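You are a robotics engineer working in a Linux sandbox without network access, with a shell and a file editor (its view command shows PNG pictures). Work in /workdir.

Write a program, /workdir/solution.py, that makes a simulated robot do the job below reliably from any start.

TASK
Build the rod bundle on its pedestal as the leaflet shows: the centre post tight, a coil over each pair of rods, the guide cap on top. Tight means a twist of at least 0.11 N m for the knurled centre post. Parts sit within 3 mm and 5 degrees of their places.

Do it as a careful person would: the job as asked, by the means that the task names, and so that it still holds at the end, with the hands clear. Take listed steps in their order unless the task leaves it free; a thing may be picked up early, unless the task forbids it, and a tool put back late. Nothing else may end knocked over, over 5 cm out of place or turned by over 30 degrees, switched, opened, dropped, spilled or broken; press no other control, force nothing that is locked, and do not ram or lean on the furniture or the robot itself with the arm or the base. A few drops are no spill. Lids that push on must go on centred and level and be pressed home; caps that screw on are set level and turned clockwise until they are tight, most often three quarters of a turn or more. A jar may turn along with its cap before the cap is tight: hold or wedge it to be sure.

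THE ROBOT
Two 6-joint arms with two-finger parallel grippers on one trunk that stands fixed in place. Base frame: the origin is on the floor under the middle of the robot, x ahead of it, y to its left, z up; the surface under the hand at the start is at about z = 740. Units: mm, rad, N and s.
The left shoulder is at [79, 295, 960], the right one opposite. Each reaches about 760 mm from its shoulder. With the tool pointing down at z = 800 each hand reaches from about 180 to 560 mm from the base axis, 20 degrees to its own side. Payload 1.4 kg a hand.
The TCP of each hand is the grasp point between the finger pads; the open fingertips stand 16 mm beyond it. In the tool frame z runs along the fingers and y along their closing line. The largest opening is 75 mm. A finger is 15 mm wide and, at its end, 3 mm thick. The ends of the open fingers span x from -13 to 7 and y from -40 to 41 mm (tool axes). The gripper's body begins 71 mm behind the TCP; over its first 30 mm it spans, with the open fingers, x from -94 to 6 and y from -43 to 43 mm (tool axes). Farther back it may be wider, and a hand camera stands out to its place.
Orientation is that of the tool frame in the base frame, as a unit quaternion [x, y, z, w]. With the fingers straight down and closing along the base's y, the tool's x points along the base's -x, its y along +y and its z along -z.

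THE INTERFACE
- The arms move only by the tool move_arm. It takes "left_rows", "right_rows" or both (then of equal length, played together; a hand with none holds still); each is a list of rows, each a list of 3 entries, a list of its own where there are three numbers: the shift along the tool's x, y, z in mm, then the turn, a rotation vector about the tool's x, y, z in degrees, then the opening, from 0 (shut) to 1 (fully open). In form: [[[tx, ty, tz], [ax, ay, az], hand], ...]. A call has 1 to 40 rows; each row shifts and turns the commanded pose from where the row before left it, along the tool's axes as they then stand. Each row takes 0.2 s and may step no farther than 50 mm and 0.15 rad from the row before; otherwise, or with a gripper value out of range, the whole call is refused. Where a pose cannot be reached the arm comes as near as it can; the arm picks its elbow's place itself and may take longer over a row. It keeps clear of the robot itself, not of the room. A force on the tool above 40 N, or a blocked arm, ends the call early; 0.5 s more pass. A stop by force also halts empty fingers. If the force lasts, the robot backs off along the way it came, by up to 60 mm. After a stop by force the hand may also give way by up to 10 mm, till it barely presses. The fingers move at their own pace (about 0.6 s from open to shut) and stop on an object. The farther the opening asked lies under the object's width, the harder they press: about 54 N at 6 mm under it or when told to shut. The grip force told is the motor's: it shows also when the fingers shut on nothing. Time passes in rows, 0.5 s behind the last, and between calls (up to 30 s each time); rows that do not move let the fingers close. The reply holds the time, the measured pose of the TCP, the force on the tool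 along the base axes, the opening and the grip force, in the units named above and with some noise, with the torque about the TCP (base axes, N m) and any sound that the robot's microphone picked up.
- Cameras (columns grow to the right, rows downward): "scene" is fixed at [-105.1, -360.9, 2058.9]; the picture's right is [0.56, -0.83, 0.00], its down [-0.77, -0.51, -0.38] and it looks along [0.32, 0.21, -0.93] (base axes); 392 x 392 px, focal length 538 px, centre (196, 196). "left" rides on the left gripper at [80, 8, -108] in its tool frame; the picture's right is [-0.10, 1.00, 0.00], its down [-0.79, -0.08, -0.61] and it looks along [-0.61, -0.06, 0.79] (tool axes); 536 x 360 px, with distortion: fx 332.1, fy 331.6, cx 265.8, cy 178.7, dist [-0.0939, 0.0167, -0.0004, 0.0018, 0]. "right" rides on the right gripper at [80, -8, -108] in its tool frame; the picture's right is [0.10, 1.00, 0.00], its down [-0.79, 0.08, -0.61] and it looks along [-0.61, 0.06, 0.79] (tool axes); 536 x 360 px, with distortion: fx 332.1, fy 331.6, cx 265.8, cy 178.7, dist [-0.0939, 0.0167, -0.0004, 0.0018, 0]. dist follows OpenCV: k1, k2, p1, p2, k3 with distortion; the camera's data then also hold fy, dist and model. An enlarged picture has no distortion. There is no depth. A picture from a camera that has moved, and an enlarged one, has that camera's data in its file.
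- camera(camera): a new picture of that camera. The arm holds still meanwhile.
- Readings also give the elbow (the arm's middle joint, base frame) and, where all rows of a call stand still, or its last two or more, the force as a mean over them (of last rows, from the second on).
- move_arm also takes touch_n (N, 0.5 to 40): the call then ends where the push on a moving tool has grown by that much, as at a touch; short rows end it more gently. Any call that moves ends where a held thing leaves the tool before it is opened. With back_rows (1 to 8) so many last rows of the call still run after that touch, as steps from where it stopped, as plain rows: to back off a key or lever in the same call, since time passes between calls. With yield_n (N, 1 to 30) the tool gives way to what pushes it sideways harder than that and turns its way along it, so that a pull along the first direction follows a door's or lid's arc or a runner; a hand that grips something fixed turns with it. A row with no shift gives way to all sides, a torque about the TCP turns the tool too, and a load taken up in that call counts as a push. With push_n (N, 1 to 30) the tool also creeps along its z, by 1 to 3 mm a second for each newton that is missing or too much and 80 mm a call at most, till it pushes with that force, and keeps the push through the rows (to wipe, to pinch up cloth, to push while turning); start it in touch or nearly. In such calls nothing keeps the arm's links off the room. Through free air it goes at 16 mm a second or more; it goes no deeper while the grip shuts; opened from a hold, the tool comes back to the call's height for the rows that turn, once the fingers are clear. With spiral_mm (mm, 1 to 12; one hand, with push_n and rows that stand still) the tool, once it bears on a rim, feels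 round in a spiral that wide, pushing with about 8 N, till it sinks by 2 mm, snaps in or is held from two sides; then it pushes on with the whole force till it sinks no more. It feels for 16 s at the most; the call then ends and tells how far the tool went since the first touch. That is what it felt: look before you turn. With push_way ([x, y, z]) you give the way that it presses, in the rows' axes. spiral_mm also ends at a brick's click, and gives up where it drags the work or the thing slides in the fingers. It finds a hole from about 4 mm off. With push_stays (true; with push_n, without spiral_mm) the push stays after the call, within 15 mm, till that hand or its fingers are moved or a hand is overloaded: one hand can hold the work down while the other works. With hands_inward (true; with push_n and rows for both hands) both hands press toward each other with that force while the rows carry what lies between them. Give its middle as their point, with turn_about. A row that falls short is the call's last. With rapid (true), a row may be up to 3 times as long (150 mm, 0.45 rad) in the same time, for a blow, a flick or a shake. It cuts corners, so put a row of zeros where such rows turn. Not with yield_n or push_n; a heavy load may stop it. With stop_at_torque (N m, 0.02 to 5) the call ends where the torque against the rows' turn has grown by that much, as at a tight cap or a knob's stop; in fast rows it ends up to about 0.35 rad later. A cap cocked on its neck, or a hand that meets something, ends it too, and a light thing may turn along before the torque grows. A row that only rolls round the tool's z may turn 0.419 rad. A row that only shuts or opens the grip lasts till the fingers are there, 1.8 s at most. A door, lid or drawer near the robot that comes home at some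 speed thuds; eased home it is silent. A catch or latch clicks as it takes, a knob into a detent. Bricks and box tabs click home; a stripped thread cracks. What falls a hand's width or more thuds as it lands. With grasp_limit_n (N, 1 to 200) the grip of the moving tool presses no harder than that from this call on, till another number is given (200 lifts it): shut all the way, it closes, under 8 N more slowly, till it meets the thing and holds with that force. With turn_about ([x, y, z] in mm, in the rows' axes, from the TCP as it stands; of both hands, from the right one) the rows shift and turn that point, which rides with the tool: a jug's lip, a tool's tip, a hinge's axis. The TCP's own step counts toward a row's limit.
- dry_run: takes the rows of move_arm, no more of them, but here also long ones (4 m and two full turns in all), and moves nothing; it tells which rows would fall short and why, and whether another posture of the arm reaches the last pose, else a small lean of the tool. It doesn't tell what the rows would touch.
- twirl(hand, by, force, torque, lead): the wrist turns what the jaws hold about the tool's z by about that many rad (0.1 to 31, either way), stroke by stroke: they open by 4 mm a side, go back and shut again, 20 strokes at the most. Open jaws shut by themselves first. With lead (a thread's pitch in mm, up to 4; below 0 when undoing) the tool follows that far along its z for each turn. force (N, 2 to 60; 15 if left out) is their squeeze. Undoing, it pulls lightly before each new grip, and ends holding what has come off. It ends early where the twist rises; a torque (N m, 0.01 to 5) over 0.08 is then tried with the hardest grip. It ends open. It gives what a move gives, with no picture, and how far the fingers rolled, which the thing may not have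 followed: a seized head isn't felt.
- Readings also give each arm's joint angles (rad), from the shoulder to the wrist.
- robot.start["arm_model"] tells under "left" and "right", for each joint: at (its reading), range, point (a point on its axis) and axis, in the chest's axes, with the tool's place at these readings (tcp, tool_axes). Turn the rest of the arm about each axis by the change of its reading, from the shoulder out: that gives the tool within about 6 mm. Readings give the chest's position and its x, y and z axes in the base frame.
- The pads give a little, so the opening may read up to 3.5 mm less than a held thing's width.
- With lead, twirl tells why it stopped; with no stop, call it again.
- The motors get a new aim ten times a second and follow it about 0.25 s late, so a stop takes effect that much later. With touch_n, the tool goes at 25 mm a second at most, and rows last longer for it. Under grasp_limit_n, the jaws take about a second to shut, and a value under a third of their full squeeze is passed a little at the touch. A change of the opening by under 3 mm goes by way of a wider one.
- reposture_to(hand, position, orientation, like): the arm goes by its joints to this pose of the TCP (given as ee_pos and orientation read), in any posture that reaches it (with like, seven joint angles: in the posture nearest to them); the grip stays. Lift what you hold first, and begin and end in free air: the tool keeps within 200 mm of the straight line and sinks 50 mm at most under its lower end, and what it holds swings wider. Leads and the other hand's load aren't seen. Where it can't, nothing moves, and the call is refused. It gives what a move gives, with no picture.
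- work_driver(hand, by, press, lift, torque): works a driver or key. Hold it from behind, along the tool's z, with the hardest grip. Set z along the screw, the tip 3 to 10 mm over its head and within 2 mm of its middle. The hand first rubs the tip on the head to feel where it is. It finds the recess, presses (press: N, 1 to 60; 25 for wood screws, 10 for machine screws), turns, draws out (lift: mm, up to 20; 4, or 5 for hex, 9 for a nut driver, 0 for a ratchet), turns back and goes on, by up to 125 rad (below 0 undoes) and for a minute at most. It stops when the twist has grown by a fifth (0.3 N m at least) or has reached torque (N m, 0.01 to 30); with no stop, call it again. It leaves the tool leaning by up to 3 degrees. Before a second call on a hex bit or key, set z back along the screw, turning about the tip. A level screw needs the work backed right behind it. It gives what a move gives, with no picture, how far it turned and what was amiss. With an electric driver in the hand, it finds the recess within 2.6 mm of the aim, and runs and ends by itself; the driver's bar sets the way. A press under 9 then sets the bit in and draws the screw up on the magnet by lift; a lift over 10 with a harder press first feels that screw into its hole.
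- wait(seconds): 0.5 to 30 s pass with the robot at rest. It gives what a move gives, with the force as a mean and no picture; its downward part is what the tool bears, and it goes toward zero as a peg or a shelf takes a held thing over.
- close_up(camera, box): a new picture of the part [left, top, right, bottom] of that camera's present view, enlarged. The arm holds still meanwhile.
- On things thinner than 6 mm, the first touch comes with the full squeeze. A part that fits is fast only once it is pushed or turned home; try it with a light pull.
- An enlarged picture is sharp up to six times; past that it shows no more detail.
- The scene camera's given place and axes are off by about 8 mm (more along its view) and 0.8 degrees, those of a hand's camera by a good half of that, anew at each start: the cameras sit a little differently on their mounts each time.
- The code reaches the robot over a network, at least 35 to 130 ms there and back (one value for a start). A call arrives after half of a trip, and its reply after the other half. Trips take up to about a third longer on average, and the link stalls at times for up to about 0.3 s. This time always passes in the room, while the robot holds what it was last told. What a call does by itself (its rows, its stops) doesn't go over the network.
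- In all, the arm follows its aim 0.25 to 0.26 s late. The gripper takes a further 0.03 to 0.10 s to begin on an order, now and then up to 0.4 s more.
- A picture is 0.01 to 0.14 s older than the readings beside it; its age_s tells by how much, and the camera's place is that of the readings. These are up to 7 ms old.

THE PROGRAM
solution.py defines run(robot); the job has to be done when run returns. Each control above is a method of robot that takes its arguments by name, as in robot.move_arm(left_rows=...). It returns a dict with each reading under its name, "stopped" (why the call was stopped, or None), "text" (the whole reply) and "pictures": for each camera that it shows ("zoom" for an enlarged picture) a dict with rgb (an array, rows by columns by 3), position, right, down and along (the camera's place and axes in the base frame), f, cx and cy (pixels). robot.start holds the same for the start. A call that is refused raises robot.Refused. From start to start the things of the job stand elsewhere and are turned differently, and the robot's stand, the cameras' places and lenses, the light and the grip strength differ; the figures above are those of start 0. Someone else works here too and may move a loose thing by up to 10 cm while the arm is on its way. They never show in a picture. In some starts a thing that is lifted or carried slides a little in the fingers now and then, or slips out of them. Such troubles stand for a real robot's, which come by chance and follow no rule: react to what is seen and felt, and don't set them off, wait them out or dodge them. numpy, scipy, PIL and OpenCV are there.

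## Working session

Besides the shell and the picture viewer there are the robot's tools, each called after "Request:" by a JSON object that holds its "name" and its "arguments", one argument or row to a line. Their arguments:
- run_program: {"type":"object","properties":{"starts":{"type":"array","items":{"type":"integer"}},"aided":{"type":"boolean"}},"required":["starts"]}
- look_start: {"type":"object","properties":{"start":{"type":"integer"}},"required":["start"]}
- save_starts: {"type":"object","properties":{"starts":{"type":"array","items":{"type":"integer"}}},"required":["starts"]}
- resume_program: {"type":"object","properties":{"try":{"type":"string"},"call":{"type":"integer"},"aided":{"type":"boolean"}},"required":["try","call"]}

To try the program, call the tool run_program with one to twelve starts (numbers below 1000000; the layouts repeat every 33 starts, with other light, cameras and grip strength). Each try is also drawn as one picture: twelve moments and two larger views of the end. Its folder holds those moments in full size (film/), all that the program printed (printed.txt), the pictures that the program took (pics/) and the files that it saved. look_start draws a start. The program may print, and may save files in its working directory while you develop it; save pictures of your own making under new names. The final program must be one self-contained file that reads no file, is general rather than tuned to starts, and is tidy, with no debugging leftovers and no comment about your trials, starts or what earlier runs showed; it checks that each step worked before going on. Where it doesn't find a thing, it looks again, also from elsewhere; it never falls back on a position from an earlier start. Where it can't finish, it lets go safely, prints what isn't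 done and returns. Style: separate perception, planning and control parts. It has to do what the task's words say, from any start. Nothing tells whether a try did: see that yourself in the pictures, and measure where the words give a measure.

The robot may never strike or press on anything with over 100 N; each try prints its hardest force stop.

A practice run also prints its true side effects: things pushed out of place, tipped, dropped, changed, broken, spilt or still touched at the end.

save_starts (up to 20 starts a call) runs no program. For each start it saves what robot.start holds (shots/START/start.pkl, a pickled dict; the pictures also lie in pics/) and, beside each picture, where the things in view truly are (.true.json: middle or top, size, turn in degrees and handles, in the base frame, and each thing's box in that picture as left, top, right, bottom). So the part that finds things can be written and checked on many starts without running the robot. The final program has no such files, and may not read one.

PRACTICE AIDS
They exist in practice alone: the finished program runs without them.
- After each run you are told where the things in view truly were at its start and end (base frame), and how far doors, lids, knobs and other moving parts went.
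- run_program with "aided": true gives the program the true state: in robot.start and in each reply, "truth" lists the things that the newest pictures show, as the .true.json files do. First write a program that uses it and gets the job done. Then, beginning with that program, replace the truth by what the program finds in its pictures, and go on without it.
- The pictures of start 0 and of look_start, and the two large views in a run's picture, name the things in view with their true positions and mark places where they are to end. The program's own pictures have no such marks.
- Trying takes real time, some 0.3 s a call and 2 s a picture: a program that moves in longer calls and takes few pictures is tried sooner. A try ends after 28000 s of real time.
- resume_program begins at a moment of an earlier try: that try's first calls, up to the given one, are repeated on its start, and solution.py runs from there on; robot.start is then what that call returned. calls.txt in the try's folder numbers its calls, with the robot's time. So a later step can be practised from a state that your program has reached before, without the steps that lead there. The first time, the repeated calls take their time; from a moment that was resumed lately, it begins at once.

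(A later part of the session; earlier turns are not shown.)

```bash
cd /workdir && cat src/f_planning.py | sed -n 1,330p
```

```text
# =====================================================================================
# Planning
# =====================================================================================
class Setback(Exception):
    """A step didn't go as planned; it may be tried again."""


class Scene:
    """What is known to be in the way."""

    SHELF = np.array([0.0, 0.0, 826.0]), np.array([165.0, 440.0, 36.0])  # the plate that the arms stand on
    MOUNT = (60.0, 300.0), 68.0, 1010.0  # the left arm's foot on it: place, radius, top
    FAR = 40.0  # greater gaps than this aren't told apart
    CELLS = np.stack(grid(np.arange(190, 720, 20.0), np.arange(-590, 591, 20.0), [TABLE_Z + 4]), -1)

    def __init__(self):
        self.things = []
        self.bounds = np.array([(-np.inf, -np.inf), (np.inf, np.inf)])
        self.spots = np.zeros((0, 4))
        self.gone = []  # things that weren't there at a closer look
        self.chances = np.ones(len(self.CELLS))  # how likely a missing part is to lie at each cell of the table

    def loose(self, shape):
        return [thing for thing in self.things if thing.shape is shape and not thing.fitted]

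    def fitted(self, shape):
        return [thing for thing in self.things if thing.shape is shape and thing.fitted]

    @property
    def bases(self):
        """The things whose poses are so well known that a camera's pose may be taken from them."""
        return [thing for thing in self.fitted(PEDESTAL) + self.fitted(COLLAR) if thing.score]

    def all_but(self, thing):
        return [other for other in self.things if other is not thing]

    def missing(self, shape):
        return shape.count - sum(thing.shape is shape for thing in self.things)

    def rods_in(self, rack):
        return [rod for rod in self.loose(ROD) if rack.shape is RACK and rack.distance(apply(rod.pose, 8 * UP)) < 0]

    def holder(self, part):
        """The rack for a rod that stands in it, else the part itself."""
        return next((rack for rack in self.loose(RACK) if part in self.rods_in(rack)), part)

    def places_taken(self, rack):
        feet = [apply(inverse(rack.pose), rod.pose[:3, 3]) for rod in self.rods_in(rack)]
        return RACK.PLACES[np.array([np.argmin(distance(RACK.PLACES, foot)) for foot in feet], int)]

    def move_rack(self, rack, seen):
        """Takes over a new fit of the rack; the rods in it go along."""
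        for rod, moved in zip(self.rods_in(rack), racked_rods(seen, self.places_taken(rack))):
            rod.pose, rod.cov, rod.inspected = moved.pose, moved.cov, True
        rack.pose, rack.cov = seen.pose, seen.cov

    def lose(self, thing):
        """It is no longer known where a thing lies, but it is likely to be near where it was."""
        self.things = self.all_but(thing)
        self.chances = 1 + 100 * np.exp(-(distance(self.CELLS[:, :2], thing.middle[:2]) / 110) ** 2)

    def forget(self, thing):
        """A close look has shown that a thing isn't there."""
        self.gone.append(thing)
        self.lose(thing)

    def distrust(self, thing):
        """A thing wasn't seen as expected.  It is to be inspected anew; the second time, it is forgotten."""
        for other in [thing, *self.rods_in(self.holder(thing))]:
            other.inspected = False
        if self.letdowns(thing):
            self.lose(thing)
        self.gone.append(replace(thing))

    def letdowns(self, thing):
        """How often a closer look has found no such thing at this place."""
        return sum(old.shape is thing.shape and distance(old.middle, thing.middle) < 20 for old in self.gone)

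    def is_covered(self, part):
        """Whether a part lies so far under the pedestal's plate that it can't be lifted."""
        P = apply(inverse(self.fitted(PEDESTAL)[0].pose), part.shape.spheres(part.pose)[:, :3])
        return P[:, 2].max() < 0 and np.hypot(P[:, 0], P[:, 1]).min() < PEDESTAL.RADIUS - 8

    def floors(self, shape=None, point=None):
        """Heights of what a thing may lie on: the table or a board, and the tops of what stands near a point."""
        floors = [TABLE_Z + 4]
        for thing in self.things if shape else ():
            if distance(point[:2], thing.pose[:2, 3]) < thing.shape.size / 2 and thing.shape is not shape:
                if thing.shape in (PEDESTAL, RACK, COLLAR):
                    floors.append(thing.pose[2, 3])
                elif thing.shape is ROD and shape is CAP:
                    floors.append(thing.top[2])
        return sorted({2.0 * round(floor / 2) for floor in floors})

    def on_table(self, P):
        """Whether points lie on that part of the table which the arms can reach."""
        inside = np.all((P[..., :2] > self.bounds[0] + (5, 50)) & (P[..., :2] < self.bounds[1] - 20), -1)
        return inside & (distance(abs(P[..., :2]), self.MOUNT[0]) < 720)

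    def body_distance(self, P):
        """Distance to the room that the robot keeps free around itself."""
        (x, y), radius, top = self.MOUNT
        feet = joined_distance(np.hypot(P[:, 0] - x, abs(P[:, 1]) - y) - radius, P[:, 2] - top)
        return np.minimum(box_distance(P, *self.SHELF) - 8, feet)

    def gap_to_things(self, spheres, ignore=()):
        """The least gap to anything but the table, for each set of spheres (..., n, 4).  Its sides count as walls."""
        centres, radii = spheres.reshape(-1, 4)[:, :3], spheres[..., 3].ravel()
        low, high = np.array(centres.T - radii, order="C"), np.array(centres.T + radii, order="C")
        gaps = np.minimum(np.minimum(self.bounds[1, 1] - high[1], low[1] - self.bounds[0, 1]), self.FAR)
        solids = [(apply(thing.pose, thing.shape.corners), thing.distance)
                  for thing in self.things if thing not in ignore]
        for corners, gap in solids + [(box_corners(self.SHELF[0], self.SHELF[1] + (8, 8, 150)), self.body_distance)]:
            near = np.flatnonzero(low[2] < corners[:, 2].max() + self.FAR)
            for axis in (1, 0):
                near = near[(low[axis, near] < corners[:, axis].max() + self.FAR)
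                            & (high[axis, near] > corners[:, axis].min() - self.FAR)]
            if len(near):
                gaps[near] = np.minimum(gaps[near], gap(centres[near]) - radii[near])
        return gaps.reshape(spheres.shape[:-1]).min(-1)

    def gaps_at(self, P, ignore=()):
        """The same for each of some points."""
        return self.gap_to_things(np.concatenate([P, 0 * P[..., :1]], -1)[..., None, :], ignore)

    def sight_gaps(self, eyes, P, ignore=()):
        """How near the line of sight from each eye to each point passes by things."""
        P = np.array(P)[:, None]
        return self.gaps_at(P + unit(eyes[:, None, None] - P) * np.arange(20, 130, 6)[:, None], ignore).min(-1)

    def singled_out(self, view, part):
        """The view, with the fitted things that could be taken for a part counted as hidden."""
        alike = [other for other in self.fitted(part.shape) if other is not part]
        return view.without([piece for other in alike for piece in other.pieces()], 1) if alike else view

    def unhidden(self, view, target=None):
        """The view, with the things that may stand in front of a target, or of the table, counted as hidden."""
        reach, height = (distance(view.eye, target.middle), target.middle[2]) if target else (np.inf, TABLE_Z)
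        return view.without([piece for thing in self.things if thing is not target
                             for piece in thing.pieces()
                             if distance(view.eye, piece).min() < reach and piece[:, 2].max() > height + 1
                             and apply(inverse(view.camera), piece)[:, 2].min() > 20])


def gap_to_table(spheres):
    """The big spheres also keep over the flat things that lie on the table."""
    radii = spheres[..., 3]
    return (spheres[..., 2] - TABLE_Z - radii - np.where(radii > 10, 15, 0)).min(-1)


def carried(T, spheres):
    """Spheres (n, 4) at each of the poses T."""
    centres = apply(T, spheres[:, :3])
    return np.concatenate([centres, np.broadcast_to(spheres[:, 3:], centres.shape[:-1] + (1,))], -1)


def hand_spheres(arm, q, opening, load=None):
    """Spheres for the hand, the forearm and a load (a thing in the tool's frame) at joint angles q."""
    spheres = arm.gripper.spheres(opening)
    if load is not None:
        spheres = np.vstack([spheres, load.shape.spheres(load.pose)])
    return np.concatenate([carried(arm.kinematics.tool(q), spheres), arm_spheres(arm.kinematics, q)], -2)


def hand_clearance(scene, arm, q, opening=0.0):
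    """The room that a hand has on its way.  It keeps well over the table, where things may have been moved."""
    spheres = hand_spheres(arm, q, max(opening, arm.opening, arm.width), arm.held)
    return np.minimum(scene.gap_to_things(spheres), 0.3 * gap_to_table(spheres))


def height_to_clear(scene, arm, opening):
    """How far a hand has to rise to be free of things, also while its fingers go to another opening."""
    heights = np.arange(0, 131, 10.0)
    q = arm.kinematics.joints(rise(heights) @ arm.tool)
    gaps = np.min([scene.gap_to_things(hand_spheres(arm, q, wide, arm.held))
                   for wide in np.linspace(arm.width, opening, 5)], axis=0)
    in_reach = np.cumprod((arm.kinematics.margin(q) > 0.03) | (heights == 0))
    return heights[np.argmax(np.where(in_reach, np.minimum(gaps, 3), -np.inf))]


def joint_line(kinematics, a, b, step, angle=0.13):
    """Joint angles from a to b, so dense that the tool shifts by at most step and turns by at most angle."""
    tools = kinematics.ideal_tool(np.linspace(a, b, 9))
    moves = untwist(inverse(tools[:-1]) @ tools[1:])
    need = 8 * max(distance(moves[:, :3], 0).max() / step, distance(moves[:, 3:], 0).max() / angle)
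    return np.linspace(a, b, int(need) + 2)[1:]


def elbow_line(a, b):
    """Joint angles from a to b, the denser the straighter the elbow: if that is quick there, the hand strays far."""
    return np.linspace(a, b, int(abs(1 / a[2] - 1 / b[2]) / 0.1) + 2)[1:]


def tool_line(kinematics, a, b, step):
    """Joint angles that take the tool straight from pose a to pose b."""
    move = untwist(inverse(a) @ b)
    count = int(max(np.linalg.norm(move[:3]) / step, np.linalg.norm(move[3:]) / 0.1)) + 1
    return kinematics.joints(a @ twist(np.outer(np.arange(1, count + 1) / count, move)))


def plan_route(scene, arm, goal, wanted=18.0):
    """Corners of a free route in joint space.  At each end it may go up, or first sideways and then up."""
    kinematics = arm.kinematics

    def gaps(q):
        return hand_clearance(scene, arm, q)

    def exits(q, floor):
        """Ways out of one end, as (length, joint angles along the way)."""
        tool, found = kinematics.tool(q), []
        for aside in np.vstack([np.zeros(3), circle(65, (0, 0, 0), 8)]):
            moved = shift(aside) @ tool
            path = np.vstack([q, tool_line(kinematics, tool, moved, 9),
                              tool_line(kinematics, moved, rise(199.0) @ moved, 12.5)])
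            good = np.cumprod((kinematics.margin(path) > min(0.03, kinematics.margin(q))) & (gaps(path) > floor)).sum()
            for up in (0, 2, 4, 6, 9, 12, 16):
                if len(path) - 16 + up <= good:
                    found.append((1.5 * np.linalg.norm(aside) + 12.5 * up, path[:len(path) - 16 + up]))
        return found or [(0.0, q[None])]

    ends = [min(wanted, gap) for gap in gaps(np.array([arm.joints, goal]))]

    def shortfall(a, b, step):
        path = joint_line(kinematics, a, b, step, step / 120)
        places = kinematics.tool(path)[:, :3, 3]
        need = np.min([gap - 1.5 + 0.15 * distance(places, kinematics.tool(q)[:3, 3])
                       for gap, q in zip(ends, (arm.joints, goal))], axis=0)
        return (np.minimum(need, wanted) - gaps(path)).max()

    if shortfall(arm.joints, goal, 10) <= 0:
        return [goal[None]]
    outs, ins = exits(arm.joints, ends[0] - 2.5), exits(goal, ends[1] - 2.5)
    pairs = sorted(((a + b, out, into) for a, out in outs for b, into in ins), key=lambda pair: pair[0])
    best = (np.inf, None)
    for via in ([], [arm.raised((arm.joints[0] + goal[0]) / 2)]):
        for _, out, into in pairs[:40] + pairs[40::max(1, len(pairs) // 80)]:
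            corners = [out[-1], *via, into[-1]]
            if max(shortfall(a, b, 35) for a, b in zip(corners, corners[1:])) < best[0]:
                lack = max(shortfall(a, b, 10) for a, b in zip(corners, corners[1:]))
                best = min(best, (lack, [out, *[q[None] for q in via], into[-1:], into[::-1]]), key=lambda b: b[0])
                if lack <= 0:
                    return best[1]
    if best[0] > wanted - 6:
        raise Setback("no free route")
    return best[1]


def paced(scene, arm, path):
    """A path with shorter steps where it comes near things, as the arm strays from it at speed."""
    gaps = scene.gap_to_things(hand_spheres(arm, np.array(path), max(arm.opening, arm.width), arm.held))
    steps = np.interp([gaps[i:i + 3].min() for i in range(len(path) - 1)], (10, 28), (16, 50))
    return np.vstack([joint_line(arm.kinematics, a, b, step, step / 300) for a, b, step in zip(path, path[1:], steps)])


def viewpoints(scene, arm, point, ranges, gap=25.0):
    """Joint angles from which the hand's camera sees a point past the fingers, and the ways it then looks."""
    kinematics = arm.kinematics
    heading = np.arctan2(*(point - kinematics.base)[1::-1])
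    yaw, pitch, across, up, reach = grid(np.arange(-75, 76, 25), np.arange(-30, 41, 14), (-0.25, 0, 0.25),
                                         (-0.12, -0.3), ranges)
    hands = hand_down(heading + yaw * DEG, pitch * DEG)
    seen = apply(arm.mount, unit(np.c_[across, up, 1 + 0 * up]) * reach[:, None])
    tools = pose(hands[:, :3, :3], point - np.einsum("nij,nj->ni", hands[:, :3, :3], seen))
    q = kinematics.joints(tools)
    good = np.flatnonzero(kinematics.margin(q) > 0.12)
    eyes = (tools[good] @ arm.mount)[:, :3, 3]
    sight = np.linspace(eyes, point, 16, axis=1)[:, :-3]
    open_view = scene.gaps_at(sight, [thing for thing in scene.things if thing.shape is not LEAFLET]).min(1) > 5
    good, eyes = good[open_view], eyes[open_view]
    free = np.concatenate([hand_clearance(scene, arm, part, Gripper.FULL) > gap for part in np.array_split(q[good], 8)])
    return q[good[free]], unit(point - eyes[free])


def spread_out(q, count):
    """So many of these joint angles, as unlike as can be, in the order of the wrist's roll."""
    if not len(q):
        return q
    scaled = q / (q.std(0) + 0.1)
    chosen = [int(np.argmax(distance(scaled, scaled.mean(0))))]
    while len(chosen) < min(count, len(q)):
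        chosen.append(int(np.argmax(distance(scaled[:, None], scaled[chosen]).min(1))))
    return q[sorted(chosen, key=lambda i: q[i, 5])]


LIFT = 45.0    # the hand comes down on a part from this height, and lifts it as far
HOVER = 22.0   # the gap under a part when it is lined up with its seat
RELEASE = 6.0  # how much wider than a part the fingers open to let it go
STROKE_STEP = 7  # degrees between the poses of a stroke
RELAY = 3.0    # the cost of setting a part down on its way
RUN_UP = 7.0   # how far before a part the fingers come down to push it
DRAW = 90.0    # how far a rod is drawn out from under something


@dataclass(eq=False)
class Seat:
    """Where a part is to go: a place in the frame of a base, or of the world where there is no base."""

    shape: Shape
    base: Thing
    place: np.ndarray
    entry: float = 0.0   # how far above the place the part first meets what it goes into or onto
    drops: tuple = (0,)  # how far it may be left to slide home by itself
    rods: tuple = ()     # the rods that it slides over
    part: Thing = None

    @property
    def pose(self):
        return self.place if self.base is None else self.base.pose @ self.place

    @property
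    def mouth(self):
        """Where the middle of the part's underside is when it first meets the seat."""
        return apply(self.pose, self.shape.foot + UP * self.entry)

    def height(self, part):
        """How far the underside of a part is above where it is to be."""
        return (apply(part.pose, self.shape.foot) - apply(self.pose, self.shape.foot))[2]

    def depth(self, part):
        """How far a part has gone in."""
        return self.entry - self.height(part)

    def stops(self, part, height):
        """Whether a part has stayed plainly above a height."""
        return self.height(part) > height + min(0.4 * (self.entry - height), 9)

    @property
    def inside(self):
```

```bash
cd /workdir && cat src/g_control.py; grep -n "class Rod" -A62 src/b_shapes.py; cat dev/q29b.py dev/q32.py; cat dev/lib.py dev/sub.py
```

```text
# =====================================================================================
# Control
# =====================================================================================
class Stopped(Setback):
    """The robot ended a move early."""


class Arm:
    """One arm with its hand and camera.  Poses are the true ones, as far as the calibration knows them."""

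    FRICTION = np.array([0.15, 0.45, 0.2, 0.25, 0.2, 0.15]) * DEG  # how far each motor trails its command
    BACKLASH = np.array([0.15, 0.03, 0.0, 0.02, 0.06, 0.07]) * DEG  # how far each link trails its motor
    STIFFNESS = np.array([80, 80, 80, 10, 10, 10]) * 1000.0         # N mm per rad

    def __init__(self, robot, side):
        self.robot, self.side = robot, side
        self.kinematics = Kinematics(side)
        self.motors, self.slack, self.lead, self.brace = None, np.zeros(6), np.zeros(6), np.zeros(6)
        self.read(robot.start)
        self.wanted = self.goal = self.joints
        self.shunned = []  # postures in which the present step has had a setback
        self.first_view = View(robot.start["pictures"][side], None)
        self.given_mount = inverse(self.kinematics.ideal_tool(self.motors)) @ camera_pose(robot.start["pictures"][side])
        self.mount = self.given_mount
        self.gripper = Gripper(self.mount[:3, 3])
        self.opening = self.width
        self.palette = self.held = None
        self.gripped = 0.0  # the opening at which the held thing was taken
        self.bearing = 0.0  # the weight that hangs in the hand

    # ---- readings
    def read(self, reply):
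        angles = np.delete(reply[self.side + "_joint angles"], 2)
        self.read_motors(pose(self.kinematics.ideal_tool(angles)[:3, :3], reply[self.side + "_ee_pos"]))
        self.width = reply[self.side + "_grip_width"]
        self.moment = np.array(reply[self.side + "_moment"])

    def read_motors(self, reading):
        motors = self.kinematics.ideal_joints(reading)
        if self.motors is not None:
            self.slack = np.clip(self.slack + self.motors - motors, -self.BACKLASH, self.BACKLASH)
        self.motors = motors

    @property
    def joints(self):
        return self.motors + self.slack

    @property
    def tool(self):
        return self.kinematics.tool(self.joints)

    @property
    def load(self):
        """The held thing in the world's frame."""
        return replace(self.held, pose=self.tool @ self.held.pose)

    @property
    def holds(self):
        """Whether the fingers still have what they took."""
        return self.held is not None and self.width > 0.6 * self.gripped

    def reluctance(self, q):
        """The cost of going back to where things went wrong."""
        return sum(6 * np.exp(-(distance(q, old) / 0.35) ** 2) for old in self.shunned)

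    def raised(self, swing, yaw=0.0, pitch=15 * DEG, radius=260.0, height=290.0):
        """Joint angles for the hand high over the table; swing and yaw count toward the other arm."""
        kinematics = self.kinematics
        place = kinematics.base * (1, 1, 0) + (radius, 0, TABLE_Z + height)
        q = kinematics.ideal_joints(shift(place) @ hand_down(kinematics.sign * yaw, pitch))
        return q + np.eye(6)[0] * swing

    # ---- pictures
    def look(self, point=None, mm=None):
        """A picture of the whole view, or of so many mm around a point, with the hand masked out."""
        focal, size = self.first_view.focal, np.array(self.first_view.hidden.shape[::-1])
        box = np.r_[0, 0, size]
        if point is not None:
            local = apply(inverse(self.tool @ self.mount), point)
            flat = local[:2] / max(local[2], 1)
            centre = flat * (1 - 0.08 * min(flat @ flat, 1)) * focal + self.first_view.centre
            half = np.clip(mm * focal / max(local[2], 1) / size[1], 1 / 6, 1) * size / 2
            centre = np.clip(centre, half, size - half)
            box = np.r_[centre - half, centre + half]
        picture = self.robot.close_up(camera=self.side, box=[int(round(b)) for b in box])["pictures"]["zoom"]
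        self.read_motors(camera_pose(picture) @ inverse(self.given_mount))
        return self.reseat(View(picture, None), self.joints)

    def reseat(self, view, joints):
        """A view of this hand's camera, placed by the present calibration."""
        view, tool = copy(view), self.kinematics.tool(joints)
        view.camera, view.hidden = tool @ self.mount, 0 * view.hidden
        return view.without([apply(tool, piece) for piece in self.gripper.pieces(self.width)])

    # ---- moves
    def anchor(self):
        """Takes up what the arm is off its aim, so that the next move is reckoned from where it is."""
        self.wanted = self.joints

    def send(self, rows, may_stop=False, **options):
        for first in range(0, len(rows), 40):
            try:
                reply = self.robot.move_arm(**{self.side + "_rows": rows[first:first + 40]}, **options)
            except self.robot.Refused as refusal:
                raise Setback(f"a move was refused: {refusal}")
            self.read(reply)
            if reply["stopped"] or "short by" in reply["text"]:
                self.wanted, self.lead = self.joints, np.zeros(6)
                if may_stop:
                    return reply
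                raise Stopped(reply["stopped"] or "a pose was out of reach")
        return reply

    def sag(self, q):
        """How far the soft joints give under the weight in the hand."""
        if not self.bearing:
            return np.zeros(6)
        heights = apply(self.kinematics.ideal_tool(q + 1e-4 * np.eye(7, 6)), [self.held.middle])[:, 0, 2]
        return self.bearing * (heights[:6] - heights[6]) / 1e-4 / self.STIFFNESS

    def rows(self, path, rest=0, pace=1):
        """Rows for a path of joint angles.  Each joint is led by what friction, backlash and load hold it back."""
        commands = [self.wanted + self.lead + self.brace]
        for q in path:
            most = self.FRICTION + self.BACKLASH
            self.lead = np.clip(self.lead + 2 * (q - self.wanted), -most, most)
            self.wanted, self.brace = q, self.sag(q)
            command = q + self.lead + self.brace
            for step in joint_line(self.kinematics, commands[-1], command, 48 * pace, 0.145 * pace):
                commands.extend(elbow_line(commands[-1], step))
        tools = self.kinematics.ideal_tool(np.array(commands + commands[-1:] * rest))
        return [[move[:3].tolist(), (move[3:] / DEG).tolist(), float(np.clip(self.opening / Gripper.FULL, 0, 1))]
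                for move in untwist(inverse(tools[:-1]) @ tools[1:])]

    def follow(self, path, rest=0, **options):
        return self.send(self.rows(path, rest, 3 if options.get("rapid") else 1), **options)

    def travel(self, scene, goal, opening=None):
        """Goes to joint angles by a free route.  The fingers may take another opening once they have room."""
        self.goal = goal
        self.anchor()
        height = height_to_clear(scene, self, self.width if opening is None else opening)
        if height:
            self.straight(rise(height) @ self.tool)
            self.anchor()
        self.opening = self.opening if opening is None else opening
        path = [self.wanted]
        for leg in plan_route(scene, self, goal):
            for q in leg[::-1][::2][::-1]:
                path.extend(joint_line(self.kinematics, path[-1], q, 44 if self.held is None else 36, 0.14))
            path.append(path[-1])
        try:
            self.follow(paced(scene, self, path))
            note("arrived", len(path) - 1, len(paced(scene, self, path)), self.tool[:3, 3] - self.kinematics.tool(goal)[:3, 3])
        except Stopped:
            reached = int(np.argmin(distance(path, self.joints)))
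            self.follow(path[max(reached - 4, 0):max(reached, 1)][::-1], may_stop=True)
            raise

    def straight(self, goal, step=10.0, **options):
        """Moves the tool in a straight line from where it was last sent."""
        return self.follow(tool_line(self.kinematics, self.kinematics.tool(self.wanted), goal, step), **options)

    def settle(self, goal, tolerance=1.0, point=(0, 0, 0), tries=4):
        """Corrects until a point of the tool's frame is so near its place at the goal."""
        for _ in range(tries):
            if distance(apply(self.tool, point), apply(goal, point)) < tolerance:
                return
            self.anchor()
            self.straight(goal, 4.0)

    def peck(self, aim):
        """Brings the held thing down from a little above a pose of the tool, and presses it down lightly."""
        depth, force = self.held.shape.peck
        start, above = self.kinematics.tool(self.wanted), rise(12.0) @ aim
        corners = [start, above, rise(-depth) @ aim]
        if start[2, 3] < above[2, 3] - 3:
            corners.insert(1, rise(above[2, 3] - start[2, 3]) @ start)
        self.bearing = self.held.shape.weight
        rows = self.rows(np.vstack([tool_line(self.kinematics, a, b, 4.1 if b is corners[-1] else 8.1)
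                                    for a, b in zip(corners, corners[1:])]))
        self.bearing -= force
        self.send(rows + self.rows([self.wanted]))

    def relax(self):
        """Stops pressing on, or bearing, what the hand touches."""
        self.bearing = 0.0
        self.follow([self.joints])

    def set_opening(self, opening, **options):
        self.opening = float(opening)
        self.follow([], rest=1, **options)
293:class Rod(Shape):
294-    """Origin in the middle of the lower end; the blue nose is at the top."""
295-
296-    name, colour, count = "rod", "blue", 8
297-    RADIUS, LENGTH, NOSE, TAPER, TIP = 3.7, 120.0, 100.0, 113.0, 1.5
298-    BLUE = 109.0  # the middle of the nose
299-    cones = ((RADIUS, 0, RADIUS, TAPER), (RADIUS, TAPER, TIP, LENGTH))
300-    blur = 0.15
301-    weight, play = 0.5, (0.4, (1.2, 1.2, 0.1))
302-    # The lower it is held, the more the hand leans, or the rod's upper part would stand before the fingers.
303-    grips = tuple(Grip(height, 7.4, (100 - height) / 60, pitches=range(least, 91, 10))
304-                  for height, least in ((100, -10), (88, 0), (76, 10), (64, 20), (52, 30)))
305-    # A rod on the table is taken with the very corners of the fingertips.
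306-    grips += tuple(Grip(height, 7.4, 2, (0 if pitch > 0 else 180,), (pitch,),
307-                        (1.3 - (4.7 if pitch % 180 < 90 else 6) * abs(np.cos(pitch * DEG))) / abs(np.sin(pitch * DEG)))
308-                   for height in (15, 40, 64, 82, 100)
309-                   for pitch in (-116, -103, -90, -80, -70, -60, -50, 64, 72, 80, 90, 103, 116, 130))
310-    alike = resting(range(0, 360, 15))
311-
312-    def edges(self, eye):
313-        count = 4 + int(60 * min(angle_between(-eye, UP * self.NOSE - eye), 0.5))
314-        return np.vstack([flank_edges((self.RADIUS, 0, self.RADIUS, self.NOSE), eye, count),
315-                          flank_edges((self.RADIUS, self.NOSE, self.RADIUS, self.TAPER), eye, 5, LESS_BLUE),
316-                          flank_edges((self.RADIUS, self.TAPER, self.TIP, self.LENGTH), eye, 4, LESS_BLUE),
317-                          ring_edge(self.TIP, UP * self.LENGTH, 12, eye, LESS_BLUE, UP),
318-                          ring_edge(self.RADIUS, UP * self.NOSE, 20, eye, LESS_BLUE, -UP),
319-                          ring_edge(self.RADIUS, (0, 0, 0), 24, eye)])
320-
321-
322-class Coil(Shape):
323-    """A flat tube along z, wide along y; origin in its middle."""
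324-
325-    name, colour, count = "coil", "copper", 4
326-    OUTER, INNER, HALF, ROUNDING, TAPE = 9.75, 6.0, 17.0, 1.8, 2.0
327-    postures = np.vstack([resting(range(0, 180, 12)), resting((0,), (90,), range(0, 180, 12))])
328-    upsets = resting((45, 90, 135), (90,), range(0, 180, 15))
329-    any_postures = all_ways(range(0, 180, 20), 90)
330-    blur, peck = 0.2, (7.0, 1.0)
331-    grips = tuple(Grip(height, width, cost, spins, range(-180, 180, 10), depth)
332-                  for width, spins in ((39, range(0, 360, 180)), (19.5, range(90, 360, 180)))
333-                  for height, depth, cost in ((7, 8, 0), (0, 5, 1), (-7, 8, 1)))
334-    grips += tuple(Grip(height, 2 * 17, 2, (0, 180), range(-180, 180, 15), 5, 90) for height in (-8, 0, 8))
335-    weight, play, limits = 0.5, ((1.5, 1.5, 0.5), (0.7, 0.7, 5)), (2.35, 2.9 * DEG)
336-    alike, foot = resting((0, 180), (0, 180)), -UP * HALF
337-
338-    def outline(self, radius, z):
339-        ring = circle(radius, UP * z, 24)
340-        return ring + np.outer(np.sign(ring[:, 1]), (0, PAIR_HALF, 0))
341-
342-    def convex_pieces(self):
343-        return [np.vstack([self.outline(self.OUTER, z) for z in (-self.HALF, self.HALF)])]
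344-
345-    def spheres(self, T):
346-        points = np.vstack([self.outline(self.OUTER, z)[::2] for z in np.linspace(-self.HALF, self.HALF, 4)])
347-        return np.c_[apply(T, points), np.full(len(points), 0.5)]
348-
349-    def distance(self, P):
350-        r = np.hypot(P[..., 0], np.maximum(abs(P[..., 1]) - PAIR_HALF, 0))
351-        solid = joined_distance(r - self.OUTER + self.ROUNDING, abs(P[..., 2]) - self.HALF + self.ROUNDING)
352-        return np.maximum(solid - self.ROUNDING, self.INNER - r)
353-
354-    def rounded_rim(self, side, eye):
355-        """The outline of the rim at one end, where it is one."""
exec(open('/workdir/dev/lib.py').read())
# collect rod carries with truth
out=[]
for run in sys.argv[1:]:
    off=0
    if ':' in run: run,off=run.split(':'); off=int(off)
    N=loads(open(run+'/notes.pkl','rb').read()); start,log=pickle.load(open(run+'/log.pkl','rb'))
    cps=sorted(glob.glob(run+'/job_*.pkl')) or sorted(glob.glob('runs/033_start63/job_*.pkl'))
    n,job=loads(open(cps[0],'rb').read(),None)
    carry=None
    for tag,n,v,th,ex in N:
        if tag=='above': carry=None
        if tag!='held' or th.shape is not ROD: continue
        tool,prev=ex[0]; r=log[n-1-off][2]; side=log[n-1-off][1]['camera']
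        arm=[a for a in job.arms if a.side==side][0]
        rods=[t for t in r['truth'] if t['name']=='blue-tipped rod']
        if not rods: continue
        tcp=tool[:3,3]; t=max((t for t in rods if np.hypot(*(t['centre']-th.middle)[:2])<25),key=lambda t:t['centre'][2]-0.2*np.hypot(*(t['centre']-th.middle)[:2]),default=None)
        if t is None: continue
        if carry is None: carry=[]; out.append((run,carry))
        carry.append(dict(n=n,v=v,blue=arm.palette.masks(v)['blue'],tool=tool,prev=prev,fit=th,true=np.array(t['centre']),tilt=t['tilt']))
save('v/carr/'+os.path.basename(run)+'.pkl',out); print(len(out),sum(len(c) for _,c in out))
for run,c in out:
    d=[(x['fit'].middle-x['true'])[2] for x in c]
    if np.ptp(d)>2.5: print(run,c[0]['n'],np.round(d[:14],1),[x['tilt'] for x in c[:14]],[round(x['fit'].tilt/DEG) for x in c[:14]])
exec(open('/workdir/dev/lib.py').read())
C=loads(open('v/carries.pkl','rb').read())
old=fit_held
def new(view, masks, tool, held):
    T = tool @ held.pose
    loose = spread(T, (2, 0.5, 2), (1, 4, 3), tool @ shift(PAD))
    slid = nose_slide(view, masks["blue"], T) if held.shape is ROD else 0.0
    near = held.cov + loose / 50 + spread(T, (0, 0, min(abs(slid), 3)), 0, T)
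    best = max((fit_edges(view, Thing(held.shape, T @ rise(slide), near)) for slide in {0.0, slid / 2, slid}), key=merit)
    T = best.pose if slid else T
    slides = (0,) if held.shape is ROD else range(-15, 16, 5)
    for enough, gain, slides, swings in ((0.93, 6, (0,), (0,)), (0.7, 15, slides, range(-30, 31, 6))):
        if best.score < enough:
            pads, axis = apply(tool, PAD), np.r_[0, 0, 0, tool[:3, 1]]
            starts = [turned_about(T @ rise(float(slide)), twist(axis * swing * DEG), pads)
                      for slide, swing in zip(*grid(slides, swings))]
            fit = max((fit_edges(view, Thing(held.shape, start, loose)) for start in starts), key=merit)
            fit = fit_edges(view, Thing(held.shape, fit.pose, loose))
            if merit(fit) > merit(best) + gain and fit.found > best.found + gain / 2:
                best = fit
    return replace(best, pose=inverse(tool) @ best.pose)
if __name__=='__main__':
  for name,f in (('src',old),):
    for run,c in C:
        if '107' in run and c[0]['n']==217:
            h=c[0]['prev']; out=[]
            for x in c[:16]:
                h=f(x['v'],{'blue':x['blue']},x['tool'],h); L=replace(h,pose=x['tool']@h.pose); out.append(f"{(L.middle-x['true'])[2]:.1f}/{L.tilt/DEG:.0f}:{x['tilt']}")
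            print(name,*out)
    for s in (-8,-4,4,8,15):
        e=[]
        for run,c in C:
            if '111' in run and c[0]['n'] in (210,231): continue
            for x in c[:2]:
                h=replace(x['fit'],pose=inverse(x['tool'])@x['fit'].pose@rise(float(s)))
                h=f(x['v'],{'blue':x['blue']},x['tool'],h); e.append(apply(inverse(x['fit'].pose),(x['tool']@h.pose)[:3,3]))
        e=np.array(e); print(name,s,len(e),'z',np.percentile(abs(e[:,2]),[50,90,97,100]),'xy',np.percentile(np.hypot(e[:,0],e[:,1]),[50,90,97,100]))
import glob,pickle,sys,time,os,json
for _f in sorted(glob.glob('/workdir/src/*.py')): exec(compile(open(_f).read(),_f,'exec'))
np.set_printoptions(precision=2,suppress=True,linewidth=220)
def draw(v,th,sc=1.5,gam=.7,im=None):
    if im is None:
        im=cv2.resize((255*(np.clip(v.image,0,255)/255.)**gam).astype('uint8'),None,fx=sc,fy=sc,interpolation=cv2.INTER_CUBIC)
        cs,_=cv2.findContours(cv2.resize(v.hidden,None,fx=sc,fy=sc,interpolation=cv2.INTER_NEAREST),cv2.RETR_LIST,cv2.CHAIN_APPROX_NONE); cv2.drawContours(im,cs,-1,(90,90,255),1)
    if th is None: return im
    E=visible_edges(v,th.shape,th.pose)
    if len(E)==0: return im
    q,n,w=match_edges(v,th.pose,E,3); p=v.project(apply(th.pose,E[:,:3])); e=((q-p)*n).sum(1)
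    for p,e,w in zip(p,e,w): cv2.circle(im,tuple(int(x) for x in (p+.5)*sc),1,(0,255,0) if abs(e)<1.2 and w>.3 else (255,0,0),-1)
    return im
def label(im,t,at=(4,14)): cv2.putText(im,t,at,cv2.FONT_HERSHEY_SIMPLEX,.45,(255,255,0),1); return im
def sheet(ims,cols,out='v/a.png'):
    h=max(i.shape[0] for i in ims);w=max(i.shape[1] for i in ims); W=np.zeros((h*((len(ims)+cols-1)//cols),w*cols,3),'uint8')
    for j,i in enumerate(ims): W[j//cols*h:j//cols*h+i.shape[0],j%cols*w:j%cols*w+i.shape[1]]=i
    cv2.imwrite(out,W[:,:,::-1])
def learn(make,p,data,rounds=4,fixed=(),sig=1.):
    """make(p,D)->shape; data: dicts v,th(prior). shared dimensions"""
    names=list(p)
    for rnd in range(rounds):
        H=np.diag([1e9 if n in fixed else sig**-2 for n in names]);b=np.zeros(len(p))
        for D in data:
            v=D['v']; M=make(p,D); th=fit_edges(v,Thing(M,D['th'].pose,D['cov'])); D['th']=th; T=th.pose; c=apply(inverse(T),v.eye)
            E0=M.edges(c); Ev=visible_edges(v,M,T)
            if len(Ev)<12: continue
            vis=(abs(E0[:,None,:3]-Ev[None,:,:3]).sum(2)<1e-9).any(1)
            q,n,w=match_edges(v,T,E0[vis],5 if rnd<rounds-2 else 3)
            res=lambda T,E:((q-v.project(apply(T,E[vis][:,:3])))*n).sum(1)
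            e=res(T,E0); Es=[make({**p,k:p[k]+1e-4},D).edges(c) for k in names]
            if any(len(E)!=len(E0) for E in Es): continue
            Jp=np.array([(res(T,E)-e)/1e-4 for E in Es]).T; Jt=np.array([(res(T@twist(1e-5*x),E0)-e)/1e-5 for x in np.eye(6)]).T
            W=np.sqrt(w/(1+(e/(3 if rnd<rounds-2 else 1.2))**2)**2); Jp*=W[:,None];Jt*=W[:,None];e=e*W
            K=np.linalg.solve(Jt.T@Jt+np.linalg.inv(D['cov']),Jt.T@Jp); H+=Jp.T@Jp-Jp.T@Jt@K; b-=Jp.T@e-K.T@(Jt.T@e)
        p={k:p[k]+x for k,x in zip(names,np.linalg.solve(H,b))}
    print({k:round(float(x),2) for k,x in p.items()},'score',np.mean([D['th'].score for D in data]).round(3)); return p
def sub(cls):
    def make(p,D=None):
        s=cls.__new__(cls); s.__dict__.update(p); s.__init__(); return s
    return make
def reading_pose(r,side): return pose(Rotation.from_quat(r[side+'_orientation']).as_matrix(),r[side+'_ee_pos'])
exec(open('/workdir/dev/hooks.py').read())
def sub(p,*pairs):
    s=open(p).read()
    for a,b in pairs:
        assert s.count(a)==1,(p,a,s.count(a))
        s=s.replace(a,b)
    open(p,'w').write(s)
def between(p,a,b,new):
    s=open(p).read(); i=s.index(a); j=s.index(b,i) if b else len(s)
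    open(p,'w').write(s[:i]+new+s[j:])
```

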